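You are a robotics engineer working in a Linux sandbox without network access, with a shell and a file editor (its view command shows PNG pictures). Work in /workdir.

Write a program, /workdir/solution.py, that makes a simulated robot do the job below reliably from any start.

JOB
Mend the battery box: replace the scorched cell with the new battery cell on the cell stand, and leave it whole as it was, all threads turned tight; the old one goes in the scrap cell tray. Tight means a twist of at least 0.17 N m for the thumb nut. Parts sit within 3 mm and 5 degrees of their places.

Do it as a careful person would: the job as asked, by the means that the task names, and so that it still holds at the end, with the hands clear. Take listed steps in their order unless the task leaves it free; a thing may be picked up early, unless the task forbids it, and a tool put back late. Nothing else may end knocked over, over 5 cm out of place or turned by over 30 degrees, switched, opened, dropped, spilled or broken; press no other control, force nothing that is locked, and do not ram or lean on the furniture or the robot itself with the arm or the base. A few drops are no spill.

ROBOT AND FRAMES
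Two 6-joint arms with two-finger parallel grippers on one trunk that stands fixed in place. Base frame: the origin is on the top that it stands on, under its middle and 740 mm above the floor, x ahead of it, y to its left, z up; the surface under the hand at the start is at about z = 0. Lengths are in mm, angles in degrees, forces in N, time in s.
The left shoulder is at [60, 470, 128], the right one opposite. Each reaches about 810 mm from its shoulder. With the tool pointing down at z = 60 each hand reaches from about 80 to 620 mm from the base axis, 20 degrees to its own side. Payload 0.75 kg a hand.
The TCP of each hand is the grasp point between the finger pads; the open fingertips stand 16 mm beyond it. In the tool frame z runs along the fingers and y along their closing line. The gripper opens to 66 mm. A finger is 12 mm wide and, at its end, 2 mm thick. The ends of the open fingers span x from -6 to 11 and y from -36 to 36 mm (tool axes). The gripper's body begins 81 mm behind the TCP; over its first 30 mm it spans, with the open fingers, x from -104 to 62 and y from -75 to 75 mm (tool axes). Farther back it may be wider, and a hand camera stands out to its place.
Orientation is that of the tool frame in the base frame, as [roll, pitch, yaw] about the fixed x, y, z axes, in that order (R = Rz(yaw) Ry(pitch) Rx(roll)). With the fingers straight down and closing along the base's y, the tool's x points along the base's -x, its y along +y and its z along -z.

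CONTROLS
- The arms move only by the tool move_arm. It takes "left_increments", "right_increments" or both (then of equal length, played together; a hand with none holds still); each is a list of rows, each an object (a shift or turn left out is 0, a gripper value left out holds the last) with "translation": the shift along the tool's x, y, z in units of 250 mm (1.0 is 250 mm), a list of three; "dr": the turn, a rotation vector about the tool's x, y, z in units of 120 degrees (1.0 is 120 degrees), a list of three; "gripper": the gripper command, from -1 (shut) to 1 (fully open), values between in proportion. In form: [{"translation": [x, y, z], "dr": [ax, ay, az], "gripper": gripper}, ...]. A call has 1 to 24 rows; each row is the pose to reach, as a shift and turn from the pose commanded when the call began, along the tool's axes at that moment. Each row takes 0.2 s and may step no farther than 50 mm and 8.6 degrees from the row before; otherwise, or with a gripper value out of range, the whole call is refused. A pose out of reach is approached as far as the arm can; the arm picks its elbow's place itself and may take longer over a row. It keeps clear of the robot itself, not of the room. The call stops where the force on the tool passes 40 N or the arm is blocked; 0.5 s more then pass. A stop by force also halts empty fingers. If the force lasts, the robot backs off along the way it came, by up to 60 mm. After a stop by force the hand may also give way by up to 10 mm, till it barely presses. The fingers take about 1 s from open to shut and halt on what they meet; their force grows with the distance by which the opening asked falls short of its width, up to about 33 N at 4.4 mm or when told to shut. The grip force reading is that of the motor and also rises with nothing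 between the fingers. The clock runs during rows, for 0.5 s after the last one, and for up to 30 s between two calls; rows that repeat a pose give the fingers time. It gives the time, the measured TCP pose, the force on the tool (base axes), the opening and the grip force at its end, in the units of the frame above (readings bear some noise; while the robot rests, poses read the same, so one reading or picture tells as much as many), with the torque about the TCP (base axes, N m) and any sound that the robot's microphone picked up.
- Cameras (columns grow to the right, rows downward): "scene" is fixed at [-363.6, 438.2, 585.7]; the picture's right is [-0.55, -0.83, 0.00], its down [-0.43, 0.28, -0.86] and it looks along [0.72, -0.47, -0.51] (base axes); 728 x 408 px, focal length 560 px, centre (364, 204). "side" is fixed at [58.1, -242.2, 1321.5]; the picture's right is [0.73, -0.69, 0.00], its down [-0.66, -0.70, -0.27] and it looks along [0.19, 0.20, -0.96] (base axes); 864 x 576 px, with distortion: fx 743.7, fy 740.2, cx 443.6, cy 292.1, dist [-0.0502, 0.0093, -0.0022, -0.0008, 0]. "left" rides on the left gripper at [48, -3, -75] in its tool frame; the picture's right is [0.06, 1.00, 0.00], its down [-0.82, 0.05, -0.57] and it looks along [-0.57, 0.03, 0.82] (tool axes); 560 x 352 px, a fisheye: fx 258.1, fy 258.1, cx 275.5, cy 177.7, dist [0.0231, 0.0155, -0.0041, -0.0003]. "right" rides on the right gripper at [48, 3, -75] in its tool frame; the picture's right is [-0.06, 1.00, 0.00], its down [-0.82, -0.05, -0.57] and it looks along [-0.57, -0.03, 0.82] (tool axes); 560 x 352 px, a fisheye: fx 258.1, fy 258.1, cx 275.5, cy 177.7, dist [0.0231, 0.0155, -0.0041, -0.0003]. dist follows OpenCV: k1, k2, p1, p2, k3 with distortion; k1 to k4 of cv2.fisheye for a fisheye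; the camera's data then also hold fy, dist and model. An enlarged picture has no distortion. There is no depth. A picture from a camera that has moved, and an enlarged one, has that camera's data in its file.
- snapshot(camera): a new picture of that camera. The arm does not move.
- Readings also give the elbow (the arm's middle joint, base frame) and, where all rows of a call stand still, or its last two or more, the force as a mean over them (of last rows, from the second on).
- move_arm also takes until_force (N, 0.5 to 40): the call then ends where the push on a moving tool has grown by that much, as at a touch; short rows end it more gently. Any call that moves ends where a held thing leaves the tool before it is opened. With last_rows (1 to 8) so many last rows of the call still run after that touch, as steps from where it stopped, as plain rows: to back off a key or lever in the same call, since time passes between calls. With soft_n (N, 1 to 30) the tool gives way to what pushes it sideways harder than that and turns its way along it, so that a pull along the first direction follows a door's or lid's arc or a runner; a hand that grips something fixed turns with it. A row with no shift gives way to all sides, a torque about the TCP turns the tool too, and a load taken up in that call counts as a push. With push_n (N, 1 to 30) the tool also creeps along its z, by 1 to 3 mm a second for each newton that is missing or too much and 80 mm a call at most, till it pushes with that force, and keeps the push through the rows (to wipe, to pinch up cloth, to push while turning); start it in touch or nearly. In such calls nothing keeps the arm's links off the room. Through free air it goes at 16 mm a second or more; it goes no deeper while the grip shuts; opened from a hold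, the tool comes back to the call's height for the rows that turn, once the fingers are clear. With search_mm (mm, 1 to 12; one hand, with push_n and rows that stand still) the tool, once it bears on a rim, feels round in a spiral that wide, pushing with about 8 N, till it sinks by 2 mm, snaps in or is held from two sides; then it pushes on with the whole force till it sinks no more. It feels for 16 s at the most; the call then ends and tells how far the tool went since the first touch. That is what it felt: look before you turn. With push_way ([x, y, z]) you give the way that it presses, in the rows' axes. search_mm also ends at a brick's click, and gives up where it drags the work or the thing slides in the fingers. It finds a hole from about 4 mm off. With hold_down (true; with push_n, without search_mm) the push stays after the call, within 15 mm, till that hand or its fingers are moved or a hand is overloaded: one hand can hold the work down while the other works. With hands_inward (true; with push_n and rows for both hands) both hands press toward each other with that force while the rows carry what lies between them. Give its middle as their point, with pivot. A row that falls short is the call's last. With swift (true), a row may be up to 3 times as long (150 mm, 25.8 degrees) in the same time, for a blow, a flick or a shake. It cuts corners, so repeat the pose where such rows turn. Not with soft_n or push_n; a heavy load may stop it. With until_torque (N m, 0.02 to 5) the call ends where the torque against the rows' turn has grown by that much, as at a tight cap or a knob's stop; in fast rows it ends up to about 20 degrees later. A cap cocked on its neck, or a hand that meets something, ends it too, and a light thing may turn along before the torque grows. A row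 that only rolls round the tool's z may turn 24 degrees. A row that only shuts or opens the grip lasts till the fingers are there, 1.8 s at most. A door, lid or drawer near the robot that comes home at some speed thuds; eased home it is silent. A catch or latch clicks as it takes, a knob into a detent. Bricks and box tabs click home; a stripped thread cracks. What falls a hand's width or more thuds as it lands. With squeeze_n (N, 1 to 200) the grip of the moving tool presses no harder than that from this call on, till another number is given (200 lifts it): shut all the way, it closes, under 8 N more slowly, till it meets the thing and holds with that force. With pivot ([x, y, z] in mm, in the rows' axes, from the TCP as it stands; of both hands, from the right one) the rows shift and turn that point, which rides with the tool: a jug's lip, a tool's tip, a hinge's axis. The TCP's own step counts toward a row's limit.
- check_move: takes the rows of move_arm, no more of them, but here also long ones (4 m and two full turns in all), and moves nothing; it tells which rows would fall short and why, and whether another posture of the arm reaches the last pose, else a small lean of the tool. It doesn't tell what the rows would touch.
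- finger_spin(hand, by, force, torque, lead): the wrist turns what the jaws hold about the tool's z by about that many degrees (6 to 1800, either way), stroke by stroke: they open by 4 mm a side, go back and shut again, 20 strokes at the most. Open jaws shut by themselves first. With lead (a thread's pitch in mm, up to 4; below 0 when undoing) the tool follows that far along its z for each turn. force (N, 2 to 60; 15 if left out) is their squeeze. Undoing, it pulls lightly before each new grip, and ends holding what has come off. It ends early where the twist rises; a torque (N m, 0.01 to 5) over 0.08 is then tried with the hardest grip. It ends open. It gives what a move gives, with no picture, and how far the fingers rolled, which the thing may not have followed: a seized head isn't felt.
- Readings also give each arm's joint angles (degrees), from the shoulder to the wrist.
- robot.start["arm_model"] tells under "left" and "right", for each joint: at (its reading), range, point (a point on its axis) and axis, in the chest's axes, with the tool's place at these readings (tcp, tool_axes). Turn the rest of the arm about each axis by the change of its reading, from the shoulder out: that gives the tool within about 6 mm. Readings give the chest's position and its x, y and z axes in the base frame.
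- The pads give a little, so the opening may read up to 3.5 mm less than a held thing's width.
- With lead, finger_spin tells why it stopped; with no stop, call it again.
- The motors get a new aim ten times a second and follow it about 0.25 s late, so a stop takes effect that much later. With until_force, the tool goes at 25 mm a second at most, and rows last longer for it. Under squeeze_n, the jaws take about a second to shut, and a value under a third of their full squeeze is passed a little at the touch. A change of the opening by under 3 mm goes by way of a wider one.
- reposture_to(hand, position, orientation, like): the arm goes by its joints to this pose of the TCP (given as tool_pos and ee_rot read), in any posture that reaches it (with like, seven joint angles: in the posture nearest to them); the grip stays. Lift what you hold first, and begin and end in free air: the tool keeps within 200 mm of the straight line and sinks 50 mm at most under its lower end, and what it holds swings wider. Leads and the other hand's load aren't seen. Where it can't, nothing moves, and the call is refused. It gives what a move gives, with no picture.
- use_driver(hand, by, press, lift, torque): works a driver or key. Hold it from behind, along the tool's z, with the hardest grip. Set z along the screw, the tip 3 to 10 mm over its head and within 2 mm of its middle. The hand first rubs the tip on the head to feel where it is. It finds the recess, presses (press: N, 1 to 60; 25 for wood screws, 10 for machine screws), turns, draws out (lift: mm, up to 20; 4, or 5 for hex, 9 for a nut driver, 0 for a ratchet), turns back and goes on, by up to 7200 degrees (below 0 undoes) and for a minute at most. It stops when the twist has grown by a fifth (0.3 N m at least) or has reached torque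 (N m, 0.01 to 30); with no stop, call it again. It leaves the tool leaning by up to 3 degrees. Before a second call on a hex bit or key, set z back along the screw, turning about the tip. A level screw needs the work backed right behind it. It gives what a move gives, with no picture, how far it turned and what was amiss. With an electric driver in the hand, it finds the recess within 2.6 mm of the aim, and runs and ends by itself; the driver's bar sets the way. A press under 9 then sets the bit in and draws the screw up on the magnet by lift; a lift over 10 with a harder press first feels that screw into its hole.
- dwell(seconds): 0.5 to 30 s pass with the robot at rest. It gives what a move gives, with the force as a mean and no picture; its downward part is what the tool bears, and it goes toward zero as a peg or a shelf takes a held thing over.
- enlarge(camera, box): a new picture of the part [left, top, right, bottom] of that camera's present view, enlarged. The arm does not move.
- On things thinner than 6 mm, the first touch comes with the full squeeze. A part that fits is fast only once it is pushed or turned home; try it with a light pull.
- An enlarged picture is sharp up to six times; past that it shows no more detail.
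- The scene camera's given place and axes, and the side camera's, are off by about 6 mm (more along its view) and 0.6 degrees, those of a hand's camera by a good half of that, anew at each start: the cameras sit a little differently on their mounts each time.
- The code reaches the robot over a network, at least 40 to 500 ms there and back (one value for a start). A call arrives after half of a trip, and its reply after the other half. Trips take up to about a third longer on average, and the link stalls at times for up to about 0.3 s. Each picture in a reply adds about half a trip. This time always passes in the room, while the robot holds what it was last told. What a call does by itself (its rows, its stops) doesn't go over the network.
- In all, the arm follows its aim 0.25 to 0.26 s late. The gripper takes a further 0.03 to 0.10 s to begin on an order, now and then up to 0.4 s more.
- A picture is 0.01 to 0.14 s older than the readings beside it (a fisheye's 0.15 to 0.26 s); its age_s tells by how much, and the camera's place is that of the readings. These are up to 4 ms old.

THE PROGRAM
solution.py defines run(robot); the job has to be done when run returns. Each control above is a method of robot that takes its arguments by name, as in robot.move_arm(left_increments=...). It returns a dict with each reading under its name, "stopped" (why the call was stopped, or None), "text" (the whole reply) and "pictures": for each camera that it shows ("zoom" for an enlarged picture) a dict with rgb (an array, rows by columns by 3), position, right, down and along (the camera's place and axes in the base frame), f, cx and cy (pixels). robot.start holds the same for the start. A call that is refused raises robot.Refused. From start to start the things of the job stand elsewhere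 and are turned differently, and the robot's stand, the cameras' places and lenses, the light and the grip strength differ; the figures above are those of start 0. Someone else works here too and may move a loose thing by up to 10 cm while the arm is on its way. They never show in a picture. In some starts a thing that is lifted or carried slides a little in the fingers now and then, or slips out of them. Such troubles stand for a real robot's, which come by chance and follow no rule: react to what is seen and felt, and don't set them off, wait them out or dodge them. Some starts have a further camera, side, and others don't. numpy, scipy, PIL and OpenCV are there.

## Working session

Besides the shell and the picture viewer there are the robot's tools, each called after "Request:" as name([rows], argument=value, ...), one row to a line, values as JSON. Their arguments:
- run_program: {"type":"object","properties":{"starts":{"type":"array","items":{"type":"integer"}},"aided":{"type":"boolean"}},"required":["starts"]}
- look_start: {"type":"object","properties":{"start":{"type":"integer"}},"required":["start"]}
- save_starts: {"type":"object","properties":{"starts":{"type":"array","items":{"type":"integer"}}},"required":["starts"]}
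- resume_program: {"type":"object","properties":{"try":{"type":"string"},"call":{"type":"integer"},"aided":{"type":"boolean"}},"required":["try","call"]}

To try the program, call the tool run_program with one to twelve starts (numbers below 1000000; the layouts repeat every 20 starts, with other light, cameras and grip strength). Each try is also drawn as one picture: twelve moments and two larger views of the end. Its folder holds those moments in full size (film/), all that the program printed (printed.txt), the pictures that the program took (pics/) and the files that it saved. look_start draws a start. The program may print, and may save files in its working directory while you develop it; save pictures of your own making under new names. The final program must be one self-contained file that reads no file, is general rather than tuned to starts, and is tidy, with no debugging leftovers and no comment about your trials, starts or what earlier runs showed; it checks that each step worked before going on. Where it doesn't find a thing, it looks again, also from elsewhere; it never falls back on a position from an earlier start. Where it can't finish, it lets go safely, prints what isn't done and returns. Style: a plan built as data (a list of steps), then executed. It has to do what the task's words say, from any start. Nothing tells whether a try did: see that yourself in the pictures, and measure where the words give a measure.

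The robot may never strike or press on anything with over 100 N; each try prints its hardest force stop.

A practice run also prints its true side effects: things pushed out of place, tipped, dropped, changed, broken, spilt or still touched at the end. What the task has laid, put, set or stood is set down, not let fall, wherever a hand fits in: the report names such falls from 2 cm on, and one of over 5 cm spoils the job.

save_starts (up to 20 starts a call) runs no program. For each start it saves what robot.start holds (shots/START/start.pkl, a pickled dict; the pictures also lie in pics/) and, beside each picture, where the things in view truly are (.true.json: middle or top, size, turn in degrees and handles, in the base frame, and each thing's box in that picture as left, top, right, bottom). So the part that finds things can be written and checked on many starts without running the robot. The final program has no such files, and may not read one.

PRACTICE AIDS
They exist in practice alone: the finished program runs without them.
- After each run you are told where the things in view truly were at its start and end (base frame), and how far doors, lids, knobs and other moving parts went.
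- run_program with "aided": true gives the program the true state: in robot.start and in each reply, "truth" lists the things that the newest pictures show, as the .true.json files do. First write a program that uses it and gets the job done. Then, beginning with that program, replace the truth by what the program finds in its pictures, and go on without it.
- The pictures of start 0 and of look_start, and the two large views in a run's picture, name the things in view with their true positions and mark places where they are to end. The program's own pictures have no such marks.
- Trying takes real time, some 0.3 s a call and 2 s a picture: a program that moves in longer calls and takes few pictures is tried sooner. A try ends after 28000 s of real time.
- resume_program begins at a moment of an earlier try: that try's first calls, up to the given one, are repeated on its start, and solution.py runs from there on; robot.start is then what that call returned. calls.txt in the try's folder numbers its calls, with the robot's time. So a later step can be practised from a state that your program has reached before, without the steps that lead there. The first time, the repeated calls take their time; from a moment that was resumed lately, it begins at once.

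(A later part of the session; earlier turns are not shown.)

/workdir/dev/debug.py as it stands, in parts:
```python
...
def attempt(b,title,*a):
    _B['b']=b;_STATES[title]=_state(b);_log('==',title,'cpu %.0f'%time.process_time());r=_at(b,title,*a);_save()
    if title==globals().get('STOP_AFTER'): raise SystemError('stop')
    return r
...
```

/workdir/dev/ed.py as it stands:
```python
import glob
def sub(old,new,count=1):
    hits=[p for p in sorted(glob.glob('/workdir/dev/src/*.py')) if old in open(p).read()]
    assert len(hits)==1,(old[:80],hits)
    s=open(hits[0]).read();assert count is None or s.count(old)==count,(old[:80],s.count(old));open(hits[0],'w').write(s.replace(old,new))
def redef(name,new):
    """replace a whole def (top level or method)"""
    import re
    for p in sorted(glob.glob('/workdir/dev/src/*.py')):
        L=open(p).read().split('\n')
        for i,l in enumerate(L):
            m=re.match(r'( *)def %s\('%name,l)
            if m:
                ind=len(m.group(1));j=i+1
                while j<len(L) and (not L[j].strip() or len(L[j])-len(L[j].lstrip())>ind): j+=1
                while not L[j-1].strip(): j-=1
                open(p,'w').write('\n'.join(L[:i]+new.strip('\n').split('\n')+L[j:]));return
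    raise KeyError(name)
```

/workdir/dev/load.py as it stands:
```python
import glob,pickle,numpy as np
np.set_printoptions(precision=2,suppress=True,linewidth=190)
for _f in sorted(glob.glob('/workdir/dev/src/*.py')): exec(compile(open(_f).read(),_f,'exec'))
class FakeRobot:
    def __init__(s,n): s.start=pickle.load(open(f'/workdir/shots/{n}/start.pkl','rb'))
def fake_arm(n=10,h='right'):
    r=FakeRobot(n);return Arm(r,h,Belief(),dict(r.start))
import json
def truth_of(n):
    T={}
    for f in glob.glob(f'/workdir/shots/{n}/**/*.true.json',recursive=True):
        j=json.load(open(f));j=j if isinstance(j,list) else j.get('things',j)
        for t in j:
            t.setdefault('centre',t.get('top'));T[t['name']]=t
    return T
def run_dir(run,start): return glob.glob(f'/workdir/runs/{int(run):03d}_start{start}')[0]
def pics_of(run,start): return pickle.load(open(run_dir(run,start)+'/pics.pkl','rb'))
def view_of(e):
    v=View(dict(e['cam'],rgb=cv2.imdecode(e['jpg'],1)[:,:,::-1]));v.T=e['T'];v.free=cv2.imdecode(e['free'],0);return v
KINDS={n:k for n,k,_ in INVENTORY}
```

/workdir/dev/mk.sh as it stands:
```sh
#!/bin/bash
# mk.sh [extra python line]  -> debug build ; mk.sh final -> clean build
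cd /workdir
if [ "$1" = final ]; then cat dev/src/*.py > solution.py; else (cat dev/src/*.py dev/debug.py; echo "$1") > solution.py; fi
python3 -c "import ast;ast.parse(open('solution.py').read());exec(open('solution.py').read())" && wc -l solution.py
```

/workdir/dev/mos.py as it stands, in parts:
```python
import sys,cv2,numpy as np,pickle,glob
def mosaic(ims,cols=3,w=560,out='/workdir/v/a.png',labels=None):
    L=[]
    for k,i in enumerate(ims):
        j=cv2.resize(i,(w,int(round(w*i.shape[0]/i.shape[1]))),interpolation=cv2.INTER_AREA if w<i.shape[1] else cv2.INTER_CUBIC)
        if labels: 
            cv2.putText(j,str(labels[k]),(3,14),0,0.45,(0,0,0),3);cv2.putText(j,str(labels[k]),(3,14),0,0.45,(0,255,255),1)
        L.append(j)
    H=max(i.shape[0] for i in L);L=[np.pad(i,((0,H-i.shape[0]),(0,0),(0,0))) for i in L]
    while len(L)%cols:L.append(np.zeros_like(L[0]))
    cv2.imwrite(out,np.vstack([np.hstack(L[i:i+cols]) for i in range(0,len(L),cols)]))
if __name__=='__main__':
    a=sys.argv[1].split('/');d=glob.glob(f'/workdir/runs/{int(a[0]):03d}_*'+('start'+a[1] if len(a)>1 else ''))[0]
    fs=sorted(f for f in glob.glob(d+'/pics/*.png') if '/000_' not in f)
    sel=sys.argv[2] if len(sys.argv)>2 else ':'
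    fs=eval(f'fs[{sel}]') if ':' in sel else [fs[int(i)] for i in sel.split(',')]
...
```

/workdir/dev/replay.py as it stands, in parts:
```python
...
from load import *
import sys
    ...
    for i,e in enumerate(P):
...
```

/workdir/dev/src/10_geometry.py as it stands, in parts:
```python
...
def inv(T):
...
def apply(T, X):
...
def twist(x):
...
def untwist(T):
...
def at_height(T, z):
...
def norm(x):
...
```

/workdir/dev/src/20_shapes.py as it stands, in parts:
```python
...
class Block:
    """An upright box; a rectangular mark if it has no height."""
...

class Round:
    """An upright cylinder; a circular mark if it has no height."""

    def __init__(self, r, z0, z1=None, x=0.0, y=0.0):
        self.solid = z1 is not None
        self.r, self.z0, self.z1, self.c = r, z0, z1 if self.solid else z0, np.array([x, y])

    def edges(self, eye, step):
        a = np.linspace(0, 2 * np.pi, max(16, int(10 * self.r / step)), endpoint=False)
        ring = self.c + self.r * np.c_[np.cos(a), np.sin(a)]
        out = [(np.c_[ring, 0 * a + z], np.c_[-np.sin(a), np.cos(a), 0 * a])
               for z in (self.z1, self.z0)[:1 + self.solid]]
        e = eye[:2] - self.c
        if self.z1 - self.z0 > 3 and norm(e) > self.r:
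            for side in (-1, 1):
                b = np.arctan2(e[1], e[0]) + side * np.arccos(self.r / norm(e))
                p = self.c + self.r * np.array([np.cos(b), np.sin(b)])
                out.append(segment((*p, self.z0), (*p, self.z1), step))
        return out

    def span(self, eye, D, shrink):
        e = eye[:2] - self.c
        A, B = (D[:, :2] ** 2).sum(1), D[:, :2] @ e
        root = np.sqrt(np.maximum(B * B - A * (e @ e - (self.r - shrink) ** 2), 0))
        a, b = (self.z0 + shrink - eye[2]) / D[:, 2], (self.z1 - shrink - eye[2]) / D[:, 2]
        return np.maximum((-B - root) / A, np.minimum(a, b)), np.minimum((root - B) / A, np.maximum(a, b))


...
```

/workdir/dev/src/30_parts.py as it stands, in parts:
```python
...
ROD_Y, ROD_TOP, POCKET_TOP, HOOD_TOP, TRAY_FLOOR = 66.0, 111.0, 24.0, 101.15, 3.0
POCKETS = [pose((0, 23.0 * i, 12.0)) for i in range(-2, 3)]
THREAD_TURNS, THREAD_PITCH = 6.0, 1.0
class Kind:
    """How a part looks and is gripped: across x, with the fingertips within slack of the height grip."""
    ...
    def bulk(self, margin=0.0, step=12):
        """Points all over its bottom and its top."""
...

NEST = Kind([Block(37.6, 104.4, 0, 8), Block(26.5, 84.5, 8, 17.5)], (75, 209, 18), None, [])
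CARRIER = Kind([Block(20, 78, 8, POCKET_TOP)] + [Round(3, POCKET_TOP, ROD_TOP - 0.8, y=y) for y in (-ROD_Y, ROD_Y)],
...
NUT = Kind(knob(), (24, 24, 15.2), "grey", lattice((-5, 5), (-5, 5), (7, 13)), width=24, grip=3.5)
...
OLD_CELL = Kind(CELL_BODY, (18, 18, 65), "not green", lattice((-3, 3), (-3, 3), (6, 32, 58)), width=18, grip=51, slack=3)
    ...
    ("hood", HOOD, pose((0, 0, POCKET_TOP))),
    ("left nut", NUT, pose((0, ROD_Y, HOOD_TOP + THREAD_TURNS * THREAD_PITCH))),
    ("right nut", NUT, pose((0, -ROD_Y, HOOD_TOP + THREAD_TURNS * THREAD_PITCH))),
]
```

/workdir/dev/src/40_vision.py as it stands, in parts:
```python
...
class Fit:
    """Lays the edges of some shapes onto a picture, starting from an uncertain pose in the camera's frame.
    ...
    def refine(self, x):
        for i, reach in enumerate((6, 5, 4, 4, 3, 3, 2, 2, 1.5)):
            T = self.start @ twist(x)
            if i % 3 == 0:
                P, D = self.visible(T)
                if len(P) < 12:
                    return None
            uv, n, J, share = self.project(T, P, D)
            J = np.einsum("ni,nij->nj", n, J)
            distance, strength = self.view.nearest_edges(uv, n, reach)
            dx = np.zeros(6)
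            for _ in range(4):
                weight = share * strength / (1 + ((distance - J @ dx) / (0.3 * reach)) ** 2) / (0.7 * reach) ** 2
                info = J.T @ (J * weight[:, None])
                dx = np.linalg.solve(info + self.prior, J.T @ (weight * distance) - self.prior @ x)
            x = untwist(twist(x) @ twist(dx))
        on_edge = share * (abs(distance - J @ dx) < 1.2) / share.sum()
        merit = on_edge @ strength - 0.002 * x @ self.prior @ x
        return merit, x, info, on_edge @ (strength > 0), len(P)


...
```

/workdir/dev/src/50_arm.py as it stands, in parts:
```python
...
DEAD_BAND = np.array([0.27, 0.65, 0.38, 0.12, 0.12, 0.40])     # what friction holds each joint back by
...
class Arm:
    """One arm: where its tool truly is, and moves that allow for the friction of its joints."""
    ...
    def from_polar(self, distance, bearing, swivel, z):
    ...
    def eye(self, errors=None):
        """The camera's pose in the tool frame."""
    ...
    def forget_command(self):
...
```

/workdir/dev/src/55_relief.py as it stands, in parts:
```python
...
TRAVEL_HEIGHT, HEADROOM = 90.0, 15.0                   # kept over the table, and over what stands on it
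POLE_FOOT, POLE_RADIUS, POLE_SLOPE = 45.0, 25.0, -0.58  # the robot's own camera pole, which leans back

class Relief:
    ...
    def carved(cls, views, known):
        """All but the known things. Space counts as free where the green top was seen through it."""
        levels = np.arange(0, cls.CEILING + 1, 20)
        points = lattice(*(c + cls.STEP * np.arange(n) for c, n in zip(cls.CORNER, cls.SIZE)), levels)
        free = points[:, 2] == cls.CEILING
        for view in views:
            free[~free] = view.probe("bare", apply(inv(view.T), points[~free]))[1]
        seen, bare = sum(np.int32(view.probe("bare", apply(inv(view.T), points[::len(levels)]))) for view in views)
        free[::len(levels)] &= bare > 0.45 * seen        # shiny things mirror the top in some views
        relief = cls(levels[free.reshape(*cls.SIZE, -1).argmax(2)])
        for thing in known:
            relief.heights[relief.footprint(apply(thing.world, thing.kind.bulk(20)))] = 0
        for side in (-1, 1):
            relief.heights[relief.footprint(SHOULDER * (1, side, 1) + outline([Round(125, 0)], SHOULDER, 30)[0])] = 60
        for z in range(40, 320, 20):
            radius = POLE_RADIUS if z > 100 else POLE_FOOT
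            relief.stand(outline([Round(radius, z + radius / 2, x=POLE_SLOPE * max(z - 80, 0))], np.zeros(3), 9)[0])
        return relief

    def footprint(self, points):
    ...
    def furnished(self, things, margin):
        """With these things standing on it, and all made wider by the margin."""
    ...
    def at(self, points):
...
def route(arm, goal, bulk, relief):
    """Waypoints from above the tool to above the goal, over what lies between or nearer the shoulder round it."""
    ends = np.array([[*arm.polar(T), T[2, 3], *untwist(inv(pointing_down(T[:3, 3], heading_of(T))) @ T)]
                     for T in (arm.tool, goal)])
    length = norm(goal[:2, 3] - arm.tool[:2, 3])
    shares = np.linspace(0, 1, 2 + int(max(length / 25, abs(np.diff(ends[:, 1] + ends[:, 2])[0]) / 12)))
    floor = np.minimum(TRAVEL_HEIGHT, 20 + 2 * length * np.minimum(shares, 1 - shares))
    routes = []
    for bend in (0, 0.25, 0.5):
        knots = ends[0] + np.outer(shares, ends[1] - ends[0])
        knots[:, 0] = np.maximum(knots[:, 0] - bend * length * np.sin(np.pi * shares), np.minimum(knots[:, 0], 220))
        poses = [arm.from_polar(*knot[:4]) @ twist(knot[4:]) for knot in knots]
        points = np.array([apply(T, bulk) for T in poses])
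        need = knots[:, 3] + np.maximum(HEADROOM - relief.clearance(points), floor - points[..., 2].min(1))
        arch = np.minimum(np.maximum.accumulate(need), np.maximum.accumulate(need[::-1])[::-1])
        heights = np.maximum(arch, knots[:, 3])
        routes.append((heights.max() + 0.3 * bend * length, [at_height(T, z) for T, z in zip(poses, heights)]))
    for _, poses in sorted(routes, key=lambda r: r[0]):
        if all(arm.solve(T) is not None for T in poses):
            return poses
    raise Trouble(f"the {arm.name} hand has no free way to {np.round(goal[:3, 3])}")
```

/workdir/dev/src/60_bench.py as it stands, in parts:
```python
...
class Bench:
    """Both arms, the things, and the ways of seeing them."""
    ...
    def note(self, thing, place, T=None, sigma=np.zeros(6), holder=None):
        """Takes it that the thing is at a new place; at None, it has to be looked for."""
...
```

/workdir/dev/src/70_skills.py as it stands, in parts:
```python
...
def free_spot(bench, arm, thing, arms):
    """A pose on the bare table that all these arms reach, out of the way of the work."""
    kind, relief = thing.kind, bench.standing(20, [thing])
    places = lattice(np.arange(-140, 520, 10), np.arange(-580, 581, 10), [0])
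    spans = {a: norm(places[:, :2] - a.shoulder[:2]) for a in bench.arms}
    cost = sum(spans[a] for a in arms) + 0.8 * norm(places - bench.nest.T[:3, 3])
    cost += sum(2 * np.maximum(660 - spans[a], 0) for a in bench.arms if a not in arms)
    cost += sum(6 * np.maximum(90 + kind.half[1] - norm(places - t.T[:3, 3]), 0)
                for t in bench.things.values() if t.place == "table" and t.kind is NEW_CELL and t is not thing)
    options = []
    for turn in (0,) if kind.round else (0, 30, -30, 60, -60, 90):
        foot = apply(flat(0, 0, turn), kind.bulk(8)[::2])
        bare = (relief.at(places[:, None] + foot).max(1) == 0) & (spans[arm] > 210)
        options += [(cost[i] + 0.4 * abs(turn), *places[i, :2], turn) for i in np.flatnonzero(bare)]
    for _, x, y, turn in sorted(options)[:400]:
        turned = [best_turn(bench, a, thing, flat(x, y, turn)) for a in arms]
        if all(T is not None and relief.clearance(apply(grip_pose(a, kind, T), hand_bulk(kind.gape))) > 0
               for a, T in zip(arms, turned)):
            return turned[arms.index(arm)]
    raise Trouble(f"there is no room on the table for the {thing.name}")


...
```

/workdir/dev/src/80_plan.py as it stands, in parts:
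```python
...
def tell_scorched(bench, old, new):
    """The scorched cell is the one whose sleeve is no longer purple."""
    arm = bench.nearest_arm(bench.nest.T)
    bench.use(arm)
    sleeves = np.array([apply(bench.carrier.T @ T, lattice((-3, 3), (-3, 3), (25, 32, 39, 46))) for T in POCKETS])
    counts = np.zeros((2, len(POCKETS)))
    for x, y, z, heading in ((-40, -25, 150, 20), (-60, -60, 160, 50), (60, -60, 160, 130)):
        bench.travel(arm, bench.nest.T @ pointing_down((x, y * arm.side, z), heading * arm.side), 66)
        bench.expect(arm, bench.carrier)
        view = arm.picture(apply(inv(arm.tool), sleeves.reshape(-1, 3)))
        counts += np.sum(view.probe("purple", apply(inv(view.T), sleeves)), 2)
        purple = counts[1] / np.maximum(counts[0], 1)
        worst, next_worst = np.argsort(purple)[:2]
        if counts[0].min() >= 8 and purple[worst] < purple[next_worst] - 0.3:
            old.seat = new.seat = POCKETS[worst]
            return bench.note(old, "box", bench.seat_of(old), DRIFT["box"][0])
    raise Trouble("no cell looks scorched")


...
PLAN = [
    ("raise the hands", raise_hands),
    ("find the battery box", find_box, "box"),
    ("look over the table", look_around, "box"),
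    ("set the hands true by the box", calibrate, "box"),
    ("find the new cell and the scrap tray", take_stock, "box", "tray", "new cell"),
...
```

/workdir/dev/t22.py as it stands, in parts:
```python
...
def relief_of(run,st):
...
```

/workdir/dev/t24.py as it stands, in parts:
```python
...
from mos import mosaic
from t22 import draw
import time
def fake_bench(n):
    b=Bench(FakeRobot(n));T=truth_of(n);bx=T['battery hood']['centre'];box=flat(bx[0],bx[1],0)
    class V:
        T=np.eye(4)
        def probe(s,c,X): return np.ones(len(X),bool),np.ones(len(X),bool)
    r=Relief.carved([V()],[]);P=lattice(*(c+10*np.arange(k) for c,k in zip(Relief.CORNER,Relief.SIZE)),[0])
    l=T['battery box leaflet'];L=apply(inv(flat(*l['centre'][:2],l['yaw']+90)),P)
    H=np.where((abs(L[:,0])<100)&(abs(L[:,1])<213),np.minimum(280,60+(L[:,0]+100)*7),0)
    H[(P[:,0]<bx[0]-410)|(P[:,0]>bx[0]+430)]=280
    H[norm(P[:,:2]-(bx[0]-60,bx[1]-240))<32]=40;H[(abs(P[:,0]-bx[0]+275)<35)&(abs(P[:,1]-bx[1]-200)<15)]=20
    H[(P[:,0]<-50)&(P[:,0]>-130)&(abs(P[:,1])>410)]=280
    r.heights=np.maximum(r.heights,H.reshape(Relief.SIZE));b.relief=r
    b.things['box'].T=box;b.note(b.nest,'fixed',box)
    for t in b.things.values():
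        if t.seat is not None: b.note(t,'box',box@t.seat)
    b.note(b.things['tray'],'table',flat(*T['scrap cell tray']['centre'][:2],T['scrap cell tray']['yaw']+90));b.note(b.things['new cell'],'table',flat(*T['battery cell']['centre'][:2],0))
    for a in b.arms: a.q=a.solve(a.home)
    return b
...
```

View /workdir/v/a.png

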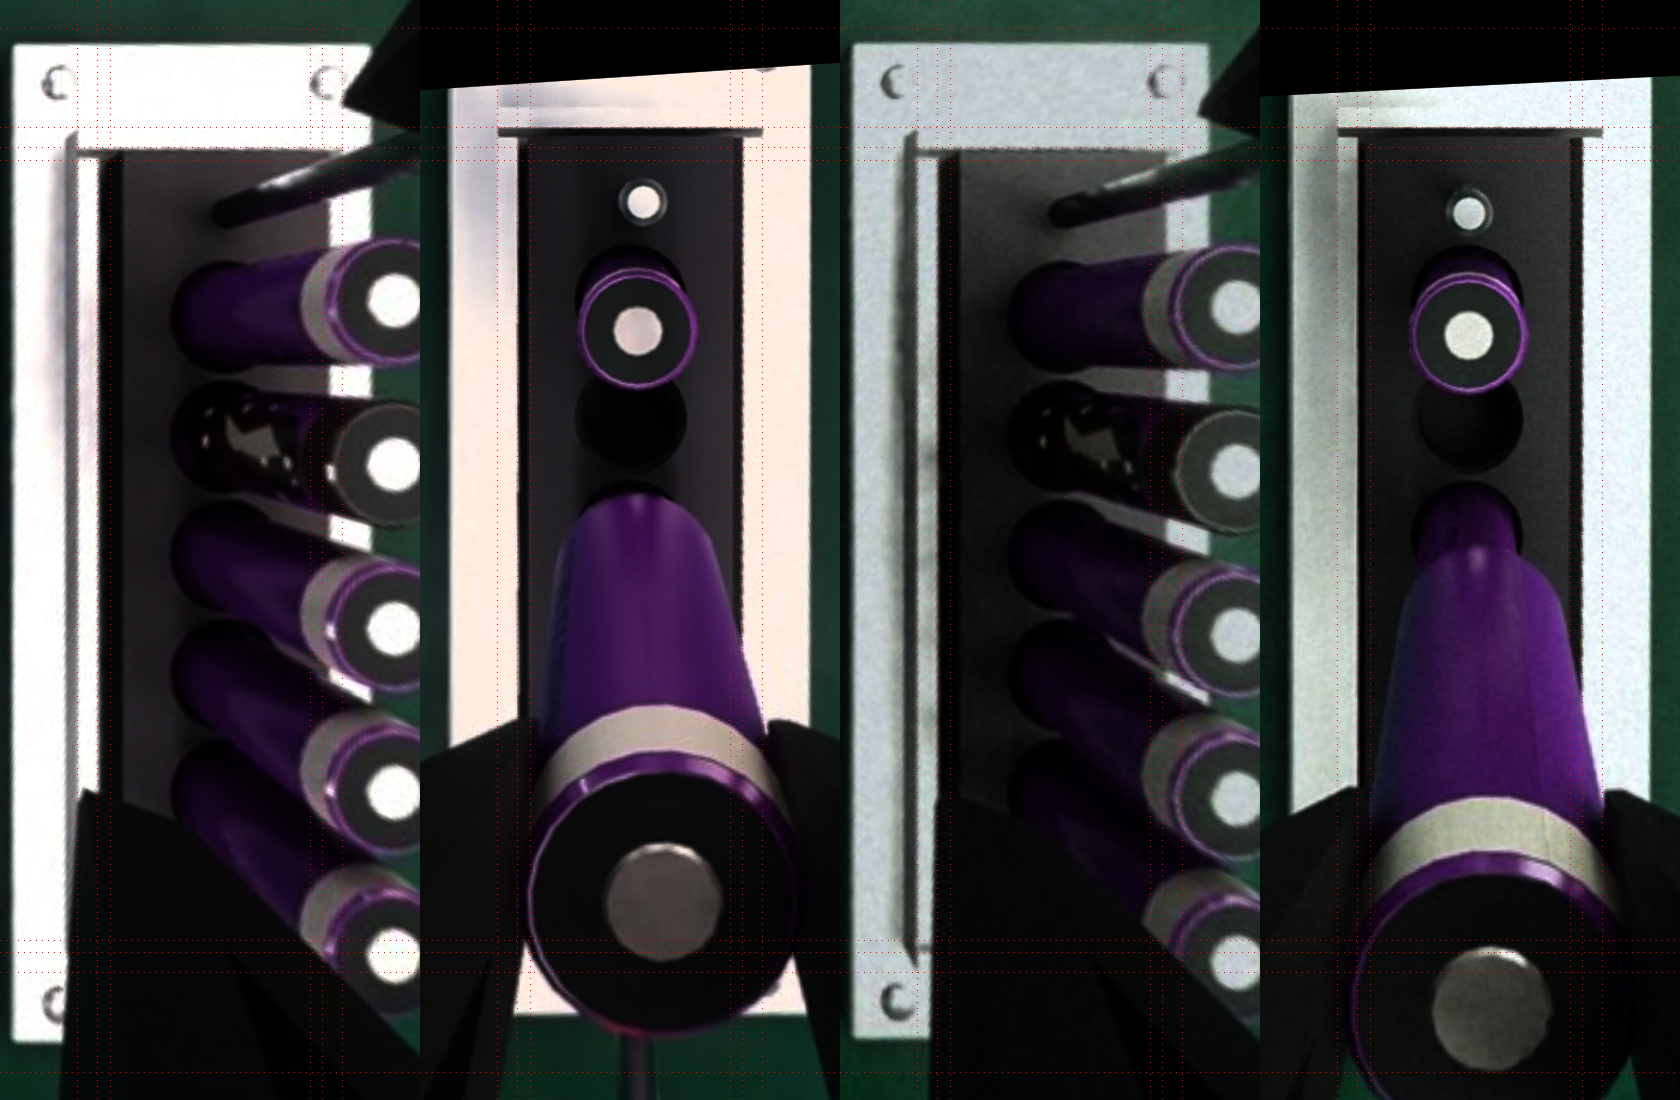

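```bash
cd /workdir/dev && cat > /tmp/e.py <<'EOF'
from ed import *
sub('''class Round:
''','''class Screen(Block):
    """A box that hides things but whose own edges are too faint to go by."""

    def edges(self, eye, step):
        return []


class Round:
''')
sub('NEST = Kind([Block(37.6, 104.4, 0, 8), Block(26.5, 84.5, 8, 17.5)], (75, 209, 18), None, [])','NEST = Kind([Block(37.6, 104.4, 0, 8), Screen(26.5, 84.5, 8, 17.5), Block(22.2, 80.2, 17.5)], (75, 209, 18), None, [])')
sub('0.002 * x @ self.prior @ x','0.003 * x @ self.prior @ x')
sub('''THREAD_TURNS * THREAD_PITCH))),
]''','''THREAD_TURNS * THREAD_PITCH))),
] + [(f"cell {i}", OLD_CELL, pocket) for i, pocket in enumerate(POCKETS)]''')
sub('''            old.seat = new.seat = POCKETS[worst]
''','''            old.seat = new.seat = POCKETS[worst]
            bench.note(bench.things[f"cell {worst}"], None)
''')
EOF
PYTHONPATH=. python3 /tmp/e.py; cat > t26.py <<'EOF'
from load import *
for st in (10,5,2,8):
  P=pics_of(18,st);R=[];B=[]
  for i,e in enumerate(P):
    for c in e.get('cases',[]):
      if c['name'] not in('nest','box'): continue
      v=view_of(e);f=Fit(v,KINDS[c['name']].shapes,c['start'],c['covs'][0],[(KINDS[n].shapes,S) for n,S in c['screens']],max(1,4*c['start'][2,3]/v.f))
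      m=f.shift@f.prior@f.shift;(R if c['name']=='nest' else B).append('%d:%.2f/%.0f'%(i,f.support,m)+(str(f.shift[:3].round(1)) if m>12 else ''))
  print(st,*B,'|',*R)
EOF
python3 t26.py
```

```text
10 5:0.91/2 6:0.85/1 9:0.88/0 14:0.89/2 15:0.89/2 18:0.81/1 21:0.91/1 23:0.95/2 25:0.91/1 27:0.91/0 29:0.87/1 31:0.95/1 33:0.94/1 35:0.92/1 | 39:0.88/1 40:0.97/1 45:0.96/1 46:0.98/0 51:1.00/1 52:0.00/0 56:0.87/1 57:0.99/1 61:0.87/0 62:1.00/1 66:0.98/0 67:1.00/1 71:0.64/0 73:0.97/0 74:0.95/0 92:0.98/0 93:0.95/0 94:0.93/1 95:0.92/1 97:0.95/1 98:0.89/3 99:0.94/1 100:0.96/1 102:0.98/1 103:0.95/0 104:0.92/0 105:0.93/1 107:1.00/0 108:0.94/1 109:0.93/0 110:0.91/1 112:1.00/1 113:0.96/1 114:0.94/1 115:0.94/2
5 5:0.85/1 6:0.83/1 9:0.85/0 11:0.87/1 15:0.91/5 16:0.91/4 19:0.82/3 22:0.87/1 24:0.90/2 26:0.94/1 28:0.90/1 30:0.88/1 32:0.91/1 34:0.92/1 36:0.87/0 | 40:1.00/1 41:0.92/0 46:0.95/1 47:0.82/1 52:0.99/0 53:0.00/0 57:0.99/1 58:0.99/1 62:0.99/1 63:0.96/1 67:0.83/2 68:1.00/0 69:1.00/0 70:1.00/0 74:0.64/1 76:0.97/1 77:0.95/1 92:0.99/1 93:0.88/2 94:0.86/1 95:0.87/0 97:1.00/1 98:0.95/1 99:0.93/1 100:0.93/1 102:0.99/1 103:0.88/3 104:0.88/1 105:0.89/2 107:0.99/1 108:0.93/1 109:0.86/0 110:0.88/0 112:0.99/0 113:0.88/1 114:0.84/1 115:0.87/0
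2 5:0.84/5 6:0.85/1 9:0.83/2 11:0.84/1 15:0.83/1 16:0.82/2 19:0.81/1 21:0.81/1 23:0.90/2 25:0.96/1 27:0.94/1 29:0.92/1 31:0.85/2 33:0.94/1 35:0.91/1 37:0.94/0 | 41:0.84/0 42:0.93/1 43:0.92/0 44:0.93/0 49:0.98/1 50:0.95/2 55:0.98/0 56:0.00/0 57:0.00/0 61:0.99/1 62:0.99/1 63:0.99/0 64:0.89/1 65:0.99/1
8 6:0.83/3 7:0.88/6 9:0.76/5 11:0.88/1 16:0.84/3 17:0.91/15[-2.2 -0.6 -1.2] 19:0.55/5 21:0.87/22[ 4.3 -1.8  3.7] 24:0.85/1 26:0.95/1 28:0.92/1 30:0.84/1 32:0.89/40[-7.6 -0.1 -2.6] 34:0.95/17[-4.7  1.6 -1.7] 36:0.94/8 38:0.89/3 | 42:0.87/2 43:0.89/1 48:0.98/3 49:0.96/1 54:1.00/1 55:0.00/0 59:0.83/0 60:1.00/1 64:0.99/1 65:1.00/1
```

```bash
cd /workdir/dev && cat > dry.py <<'EOF'
# dry run of the plan with ideal kinematics and no vision
from t24 import *
import load,sys,traceback
G=vars(load);S=dict(t=0,calls=0,pics=0,w=24,spin=0,top=0)
class Refused(Exception): pass
def call(s,control,**k):
    S['calls']+=1;S['t']+=.8;r={'stopped':None}
    if control=='move_arm':
        rows=k[s.name+'_increments'];S['t']+=.2*len(rows);assert 1<=len(rows)<=24
        X=np.array([np.zeros(6)]+[np.r_[np.multiply(x['translation'],250),np.multiply(x['dr'],120)] for x in rows]);D=np.array([untwist(inv(twist(a))@twist(b)) for a,b in zip(X,X[1:])])
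        if norm(D[:,:3]).max()>50 or any((norm(d[3:])>8.6) and (norm(d[3:5])>.01 or abs(d[5])>24) for d in D): print('  REFUSED',norm(D[:,:3]).max(),norm(D[:,3:]).max())
        d=s.command-s.q;s.q=s.q+np.sign(d)*np.maximum(abs(d)-DEAD_BAND,0)
        for x in rows:
            if 'gripper' in x: s.readings[s.name+'_grip_width']=max((x['gripper']+1)*33,S['w']-1.1);S['tw']=0
        if 'until_torque' in k:
            S['spin']+=1
            if S['spin']%10==0: r['stopped']='torque'
        S['tw']=S.get('tw',0)+abs(d[5])*(s.opening<24);s.readings[s.name+'_moment']=[0,0,.12+min(.01*S['tw'],.4)]
    return r
Arm.call=call
class V:
    T=np.eye(4)
    def probe(s,c,X): m=np.ones(X.shape[:-1],bool);k=m.copy();k[1]=0;return m,k
def pic(s,*a): S['pics']+=1;S['calls']+=2;S['t']+=1.5;return V()
Arm.picture=pic;Bench.measure=lambda *a:True
st=G['straddle']
def straddle(b,a,t,*x,**k): S['w']=t.kind.width;return st(b,a,t,*x,**k)
G['straddle']=straddle
pr=G['press']
def press(a,T,h): pr(a,T,[max(x,0) for x in h if x>-3]);return True
G['press']=press
ro=G['route']
def route(arm,*a):
    w=ro(arm,*a)
    if arm.held: S['top']=max(S['top'],round(max((T@arm.held.T)[2,3] for T in w)))
    return w
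G['route']=route
if __name__=='__main__':
  for n in (map(int,sys.argv[1].split(',')) if len(sys.argv)>1 else range(20)):
    S.update(t=0,calls=0,pics=0,spin=0,top=0);b=fake_bench(n);b.robot.Refused=Refused
    for nm in('left nut','right nut'): b.things[nm].T=at_height(b.things[nm].T,HOOD_TOP)
    for a in b.arms: a.forget_command()
    G['ATTEMPTS']=1
    try: ok=all(attempt(b,*step) for step in PLAN[5:])
    except Exception: ok=False;traceback.print_exc()
    print(n,ok,'t %.0f'%S['t'],S['calls'],S['pics'],'top',S['top'],flush=True)
EOF
time python3 dry.py
```

```text
0 True t 1253 809 111 top 132
1 True t 1227 806 111 top 132
put on the right thumb nut: the left hand has no free way to [269. 452. 312.]
2 False t 916 596 85 top 194
3 True t 1245 811 111 top 147
4 True t 1285 822 111 top 295
5 True t 1271 815 111 top 295
6 True t 1224 809 111 top 132
7 True t 1295 830 111 top 295
8 True t 1294 825 111 top 295
9 True t 1222 808 111 top 132
10 True t 1259 813 111 top 147
11 True t 1277 818 111 top 295
12 True t 1229 809 111 top 176
13 True t 1223 806 111 top 138
14 True t 1244 813 111 top 137
15 True t 1247 808 111 top 132
16 True t 1267 816 111 top 295
17 True t 1255 814 111 top 295
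18 True t 1194 774 106 top 132
19 True t 1233 809 111 top 132
real	2m17.316s
user	2m18.621s
sys	0m0.836s
```

```bash
cd /workdir/dev && cat > /tmp/e.py <<'EOF'
from ed import *
sub('''        poses = [arm.from_polar(*knot[:4]) @ twist(knot[4:]) for knot in knots]
''','''        knots[:, 3] -= bend * np.ptp(ends[:, 3]) * np.sin(np.pi * shares)
        poses = [arm.from_polar(*knot[:4]) @ twist(knot[4:]) for knot in knots]
''')
sub('''    options = []
    for turn in (0,) if kind.round''','''    way = np.linspace(places, bench.nest.T[:3, 3], 12)[:8]
    cost += 2 * np.maximum(bench.relief.furnished([], 50).at(way).max(0) - TRAVEL_HEIGHT, 0)
    options = []
    for turn in (0,) if kind.round''')
EOF
PYTHONPATH=. python3 /tmp/e.py; python3 - <<'EOF'
import re
s=open('t24.py').read()
s=s.replace("from t22 import draw","from t22 import draw,relief_of")
s=s.replace("    b.things['box'].T=box;","    if n in REAL: b.relief=relief_of(*REAL[n])[0]\n    b.things['box'].T=box;")
s=s.replace("def fake_bench","REAL={5:(18,5),8:(18,8),7:(17,7),2:(18,2),10:(18,10),18:(17,18)}\ndef fake_bench")
open('t24.py','w').write(s)
s=open('dry.py').read()
s=s.replace("if arm.held: S['top']=max(S['top'],round(max((T@arm.held.T)[2,3] for T in w)))","if arm.held and (h:=max((T@arm.held.T)[2,3] for T in w))>150: print('  high',arm.held.name,round(h),w[0][:2,3].round(),w[-1][:2,3].round())")
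open('dry.py','w').write(s)
EOF
python3 dry.py 5,8,7,2,18
```

```text
  high bar 295 [210. -87.] [ 250. -557.]
  high bar 295 [ 250. -556.] [ 168. -121.]
5 True t 1236 811 111 top 0
  high bar 245 [110. -37.] [ 268. -477.]
  high new cell 166 [ 236. -101.] [110. -60.]
  high bar 245 [ 268. -477.] [ 68. -71.]
  high hood 175 [ -18. -227.] [ 40. -72.]
8 True t 1261 814 111 top 0
  high left nut 198 [160. -25.] [  40. -241.]
  high board 193 [160. -87.] [ 268. -447.]
  high bar 215 [160. -87.] [ 258. -577.]
  high spacer 194 [160. -87.] [-142. -133.]
  high bar 194 [ 258. -577.] [ 118. -121.]
  high right nut 194 [ -21. -267.] [ 160. -131.]
  high left nut 194 [  40. -237.] [160.   1.]
7 True t 1304 835 111 top 0
  high right nut 198 [309. -57.] [ 209. -311.]
  high board 193 [310.   7.] [400. 217.]
  high bar 195 [310.   7.] [410. 397.]
  high spacer 194 [310.   7.] [470. 247.]
put the scorched cell in the scrap tray: the right hand has no free way to [310. -33. 123.]
2 False t 490 291 34 top 0
18 True t 1199 775 106 top 0
```

```bash
cd /workdir/dev && cat > /tmp/e.py <<'EOF'
from ed import *
sub('''            relief.heights[relief.footprint(apply(thing.world, thing.kind.bulk(20)))] = 0
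''','''            for margin, cap in ((20, 0), ELBOW_ROOM):
                near = relief.footprint(apply(thing.world, thing.kind.bulk(margin)))
                relief.heights[near] = np.minimum(relief.heights[near], cap)
''')
sub('''POLE_FOOT, POLE_RADIUS''','''ELBOW_ROOM = 100, 100                                  # this near the work nothing is higher than that
POLE_FOOT, POLE_RADIUS''')
sub('''    cost = sum(spans[a] for a in arms) + 0.8 * norm(places - bench.nest.T[:3, 3])
''','''    cost = sum(spans[a] for a in arms) + (2.5 if kind is NUT else 0.8) * norm(places - bench.nest.T[:3, 3])
''')
EOF
PYTHONPATH=. python3 /tmp/e.py; sed -i "s/    r.heights=np.maximum(r.heights,H.reshape(Relief.SIZE));b.relief=r/    r.heights=np.maximum(r.heights,H.reshape(Relief.SIZE));b.relief=r;m=r.footprint(apply(box,BOX.bulk(100)))\&(P[:,0]>60).reshape(Relief.SIZE);r.heights[m]=np.minimum(r.heights[m],100)/" t24.py; python3 t24.py; python3 dry.py 5,8,7,2
```

```text
0 l(300,150,100) r(250,-190,180) r(140,-260,29) r(330,-250,180) r(10,-240,0) r(280,-420,0) [220. -20.] [1000, 71]
1 l(270,150,40) r(270,-210,-160) r(40,-230,0) r(260,-340,-29) r(350,-240,0) r(280,-440,-29) [170. -30.] [37, None]
2 l(240,160,0) r(320,-180,80) l(170,240,0) l(400,210,0) l(410,390,0) l(470,250,0) [220.  10.] [57, None]
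3 l(220,150,-40) r(140,-190,0) r(60,-230,0) r(230,-340,0) r(290,-340,0) r(-50,-280,-29) [120. -70.] [18, None]
4 r(60,-190,80) r(80,-250,0) r(-10,-230,0) r(-120,-310,0) r(270,-500,150) r(-140,-190,-59) [ 70. -80.] [29, None]
5 r(110,-190,80) r(140,-250,0) r(40,-230,0) r(-70,-290,-29) r(-90,-190,-29) r(250,-560,0) [130.  40.] [18, 18]
6 r(110,-190,80) r(120,-250,0) r(40,-230,0) r(270,-390,0) r(-70,-290,-29) r(340,-350,0) [120. -90.] [37, None]
7 r(190,-260,-140) r(40,-240,0) r(-60,-260,0) r(270,-450,29) r(-130,-150,180) r(260,-580,29) [120.  60.] [26, None]
8 l(110,150,40) r(40,-190,0) r(160,-260,29) r(-30,-250,0) r(-90,-300,0) r(-140,-200,-29) [200. -10.] [29, None]
9 r(110,-190,80) r(140,-250,0) r(40,-230,0) r(230,-300,180) r(290,-280,0) r(-70,-290,-29) [120. -90.] [29, None]
10 l(160,160,-19) r(270,-190,-140) r(250,-370,0) r(-10,-240,0) r(-70,-250,0) r(360,-380,29) [120. -70.] [37, None]
11 r(140,-240,0) r(220,-260,-160) r(-30,-270,-29) r(270,-460,150) r(-90,-180,-59) r(310,-530,-29) [100. -10.] [46, None]
12 r(210,-190,80) r(230,-250,0) r(140,-230,0) r(20,-240,0) r(280,-430,-29) r(350,-440,-29) [220. -70.] [48, None]
13 r(140,-250,0) r(220,-260,-160) r(270,-330,-29) r(-30,-280,-29) r(270,-480,-29) r(-70,-210,-29) [120. -70.] [130, None]
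14 l(160,150,40) r(80,-190,0) r(190,-260,0) r(20,-240,0) r(-40,-260,0) r(260,-380,0) [ 70. -80.] [-8, -8]
15 l(320,130,140) r(250,-190,180) r(160,-240,0) r(40,-240,0) r(280,-380,-29) r(350,-250,-150) [220.  10.] [1000, 71]
16 r(140,-240,0) r(80,-260,0) r(-60,-290,-29) r(250,-560,0) r(-100,-160,-59) r(310,-460,180) [120. -80.] [46, None]
17 r(140,-240,0) r(80,-230,0) r(-30,-270,-29) r(-110,-180,0) r(240,-580,0) r(280,-460,29) [100. -10.] [26, None]
18 l(160,180,-19) r(280,-160,-40) l(80,230,0) l(200,300,0) l(260,240,0) l(270,400,29) [120.  20.] [37, None]
19 r(210,-190,80) r(320,-260,-160) r(40,-230,0) r(270,-460,-29) r(150,-160,-29) r(390,-280,0) [220. -40.] [47, None]
  high spacer 295 [210. -87.] [ 250. -557.]
  high spacer 295 [ 250. -556.] [ 161. -121.]
5 True t 1242 813 111 top 0
8 True t 1241 812 111 top 0
  high spacer 194 [160. -87.] [ 258. -577.]
  high spacer 194 [ 258. -577.] [ 111. -121.]
7 True t 1273 822 111 top 0
2 True t 1268 815 111 top 0
```

View /workdir/v/a.png

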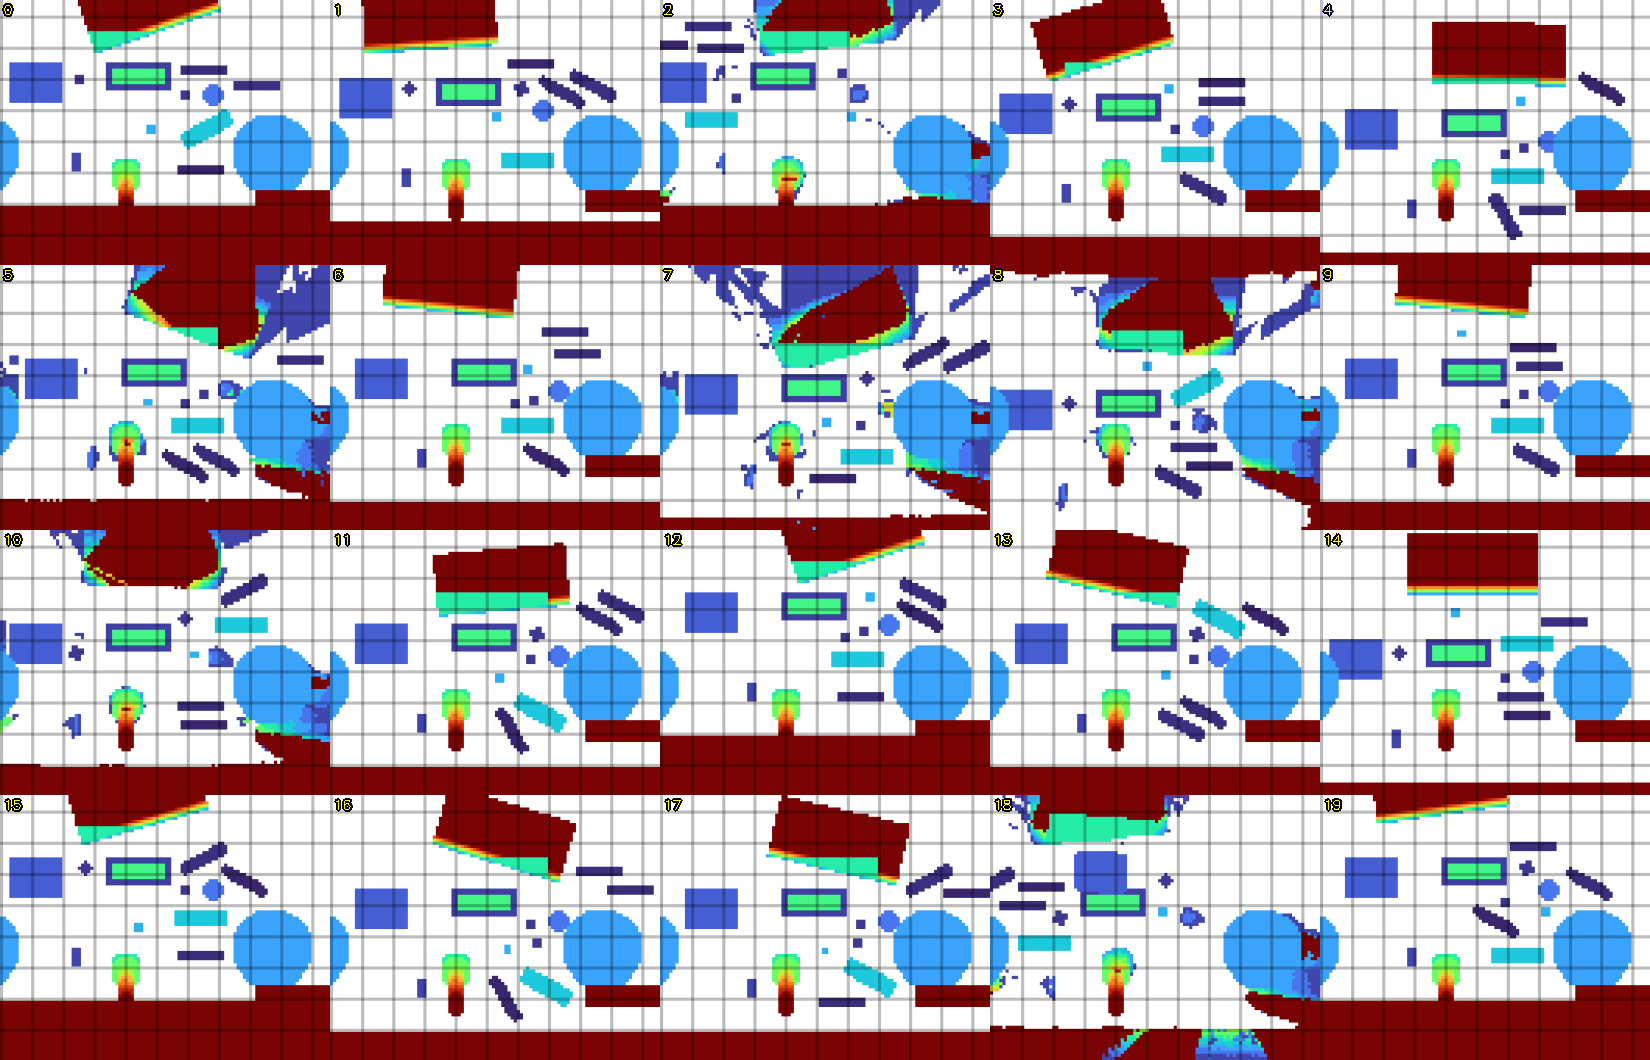

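```bash
cd /workdir; dev/mk.sh ""
```

```text
1611 solution.py
```

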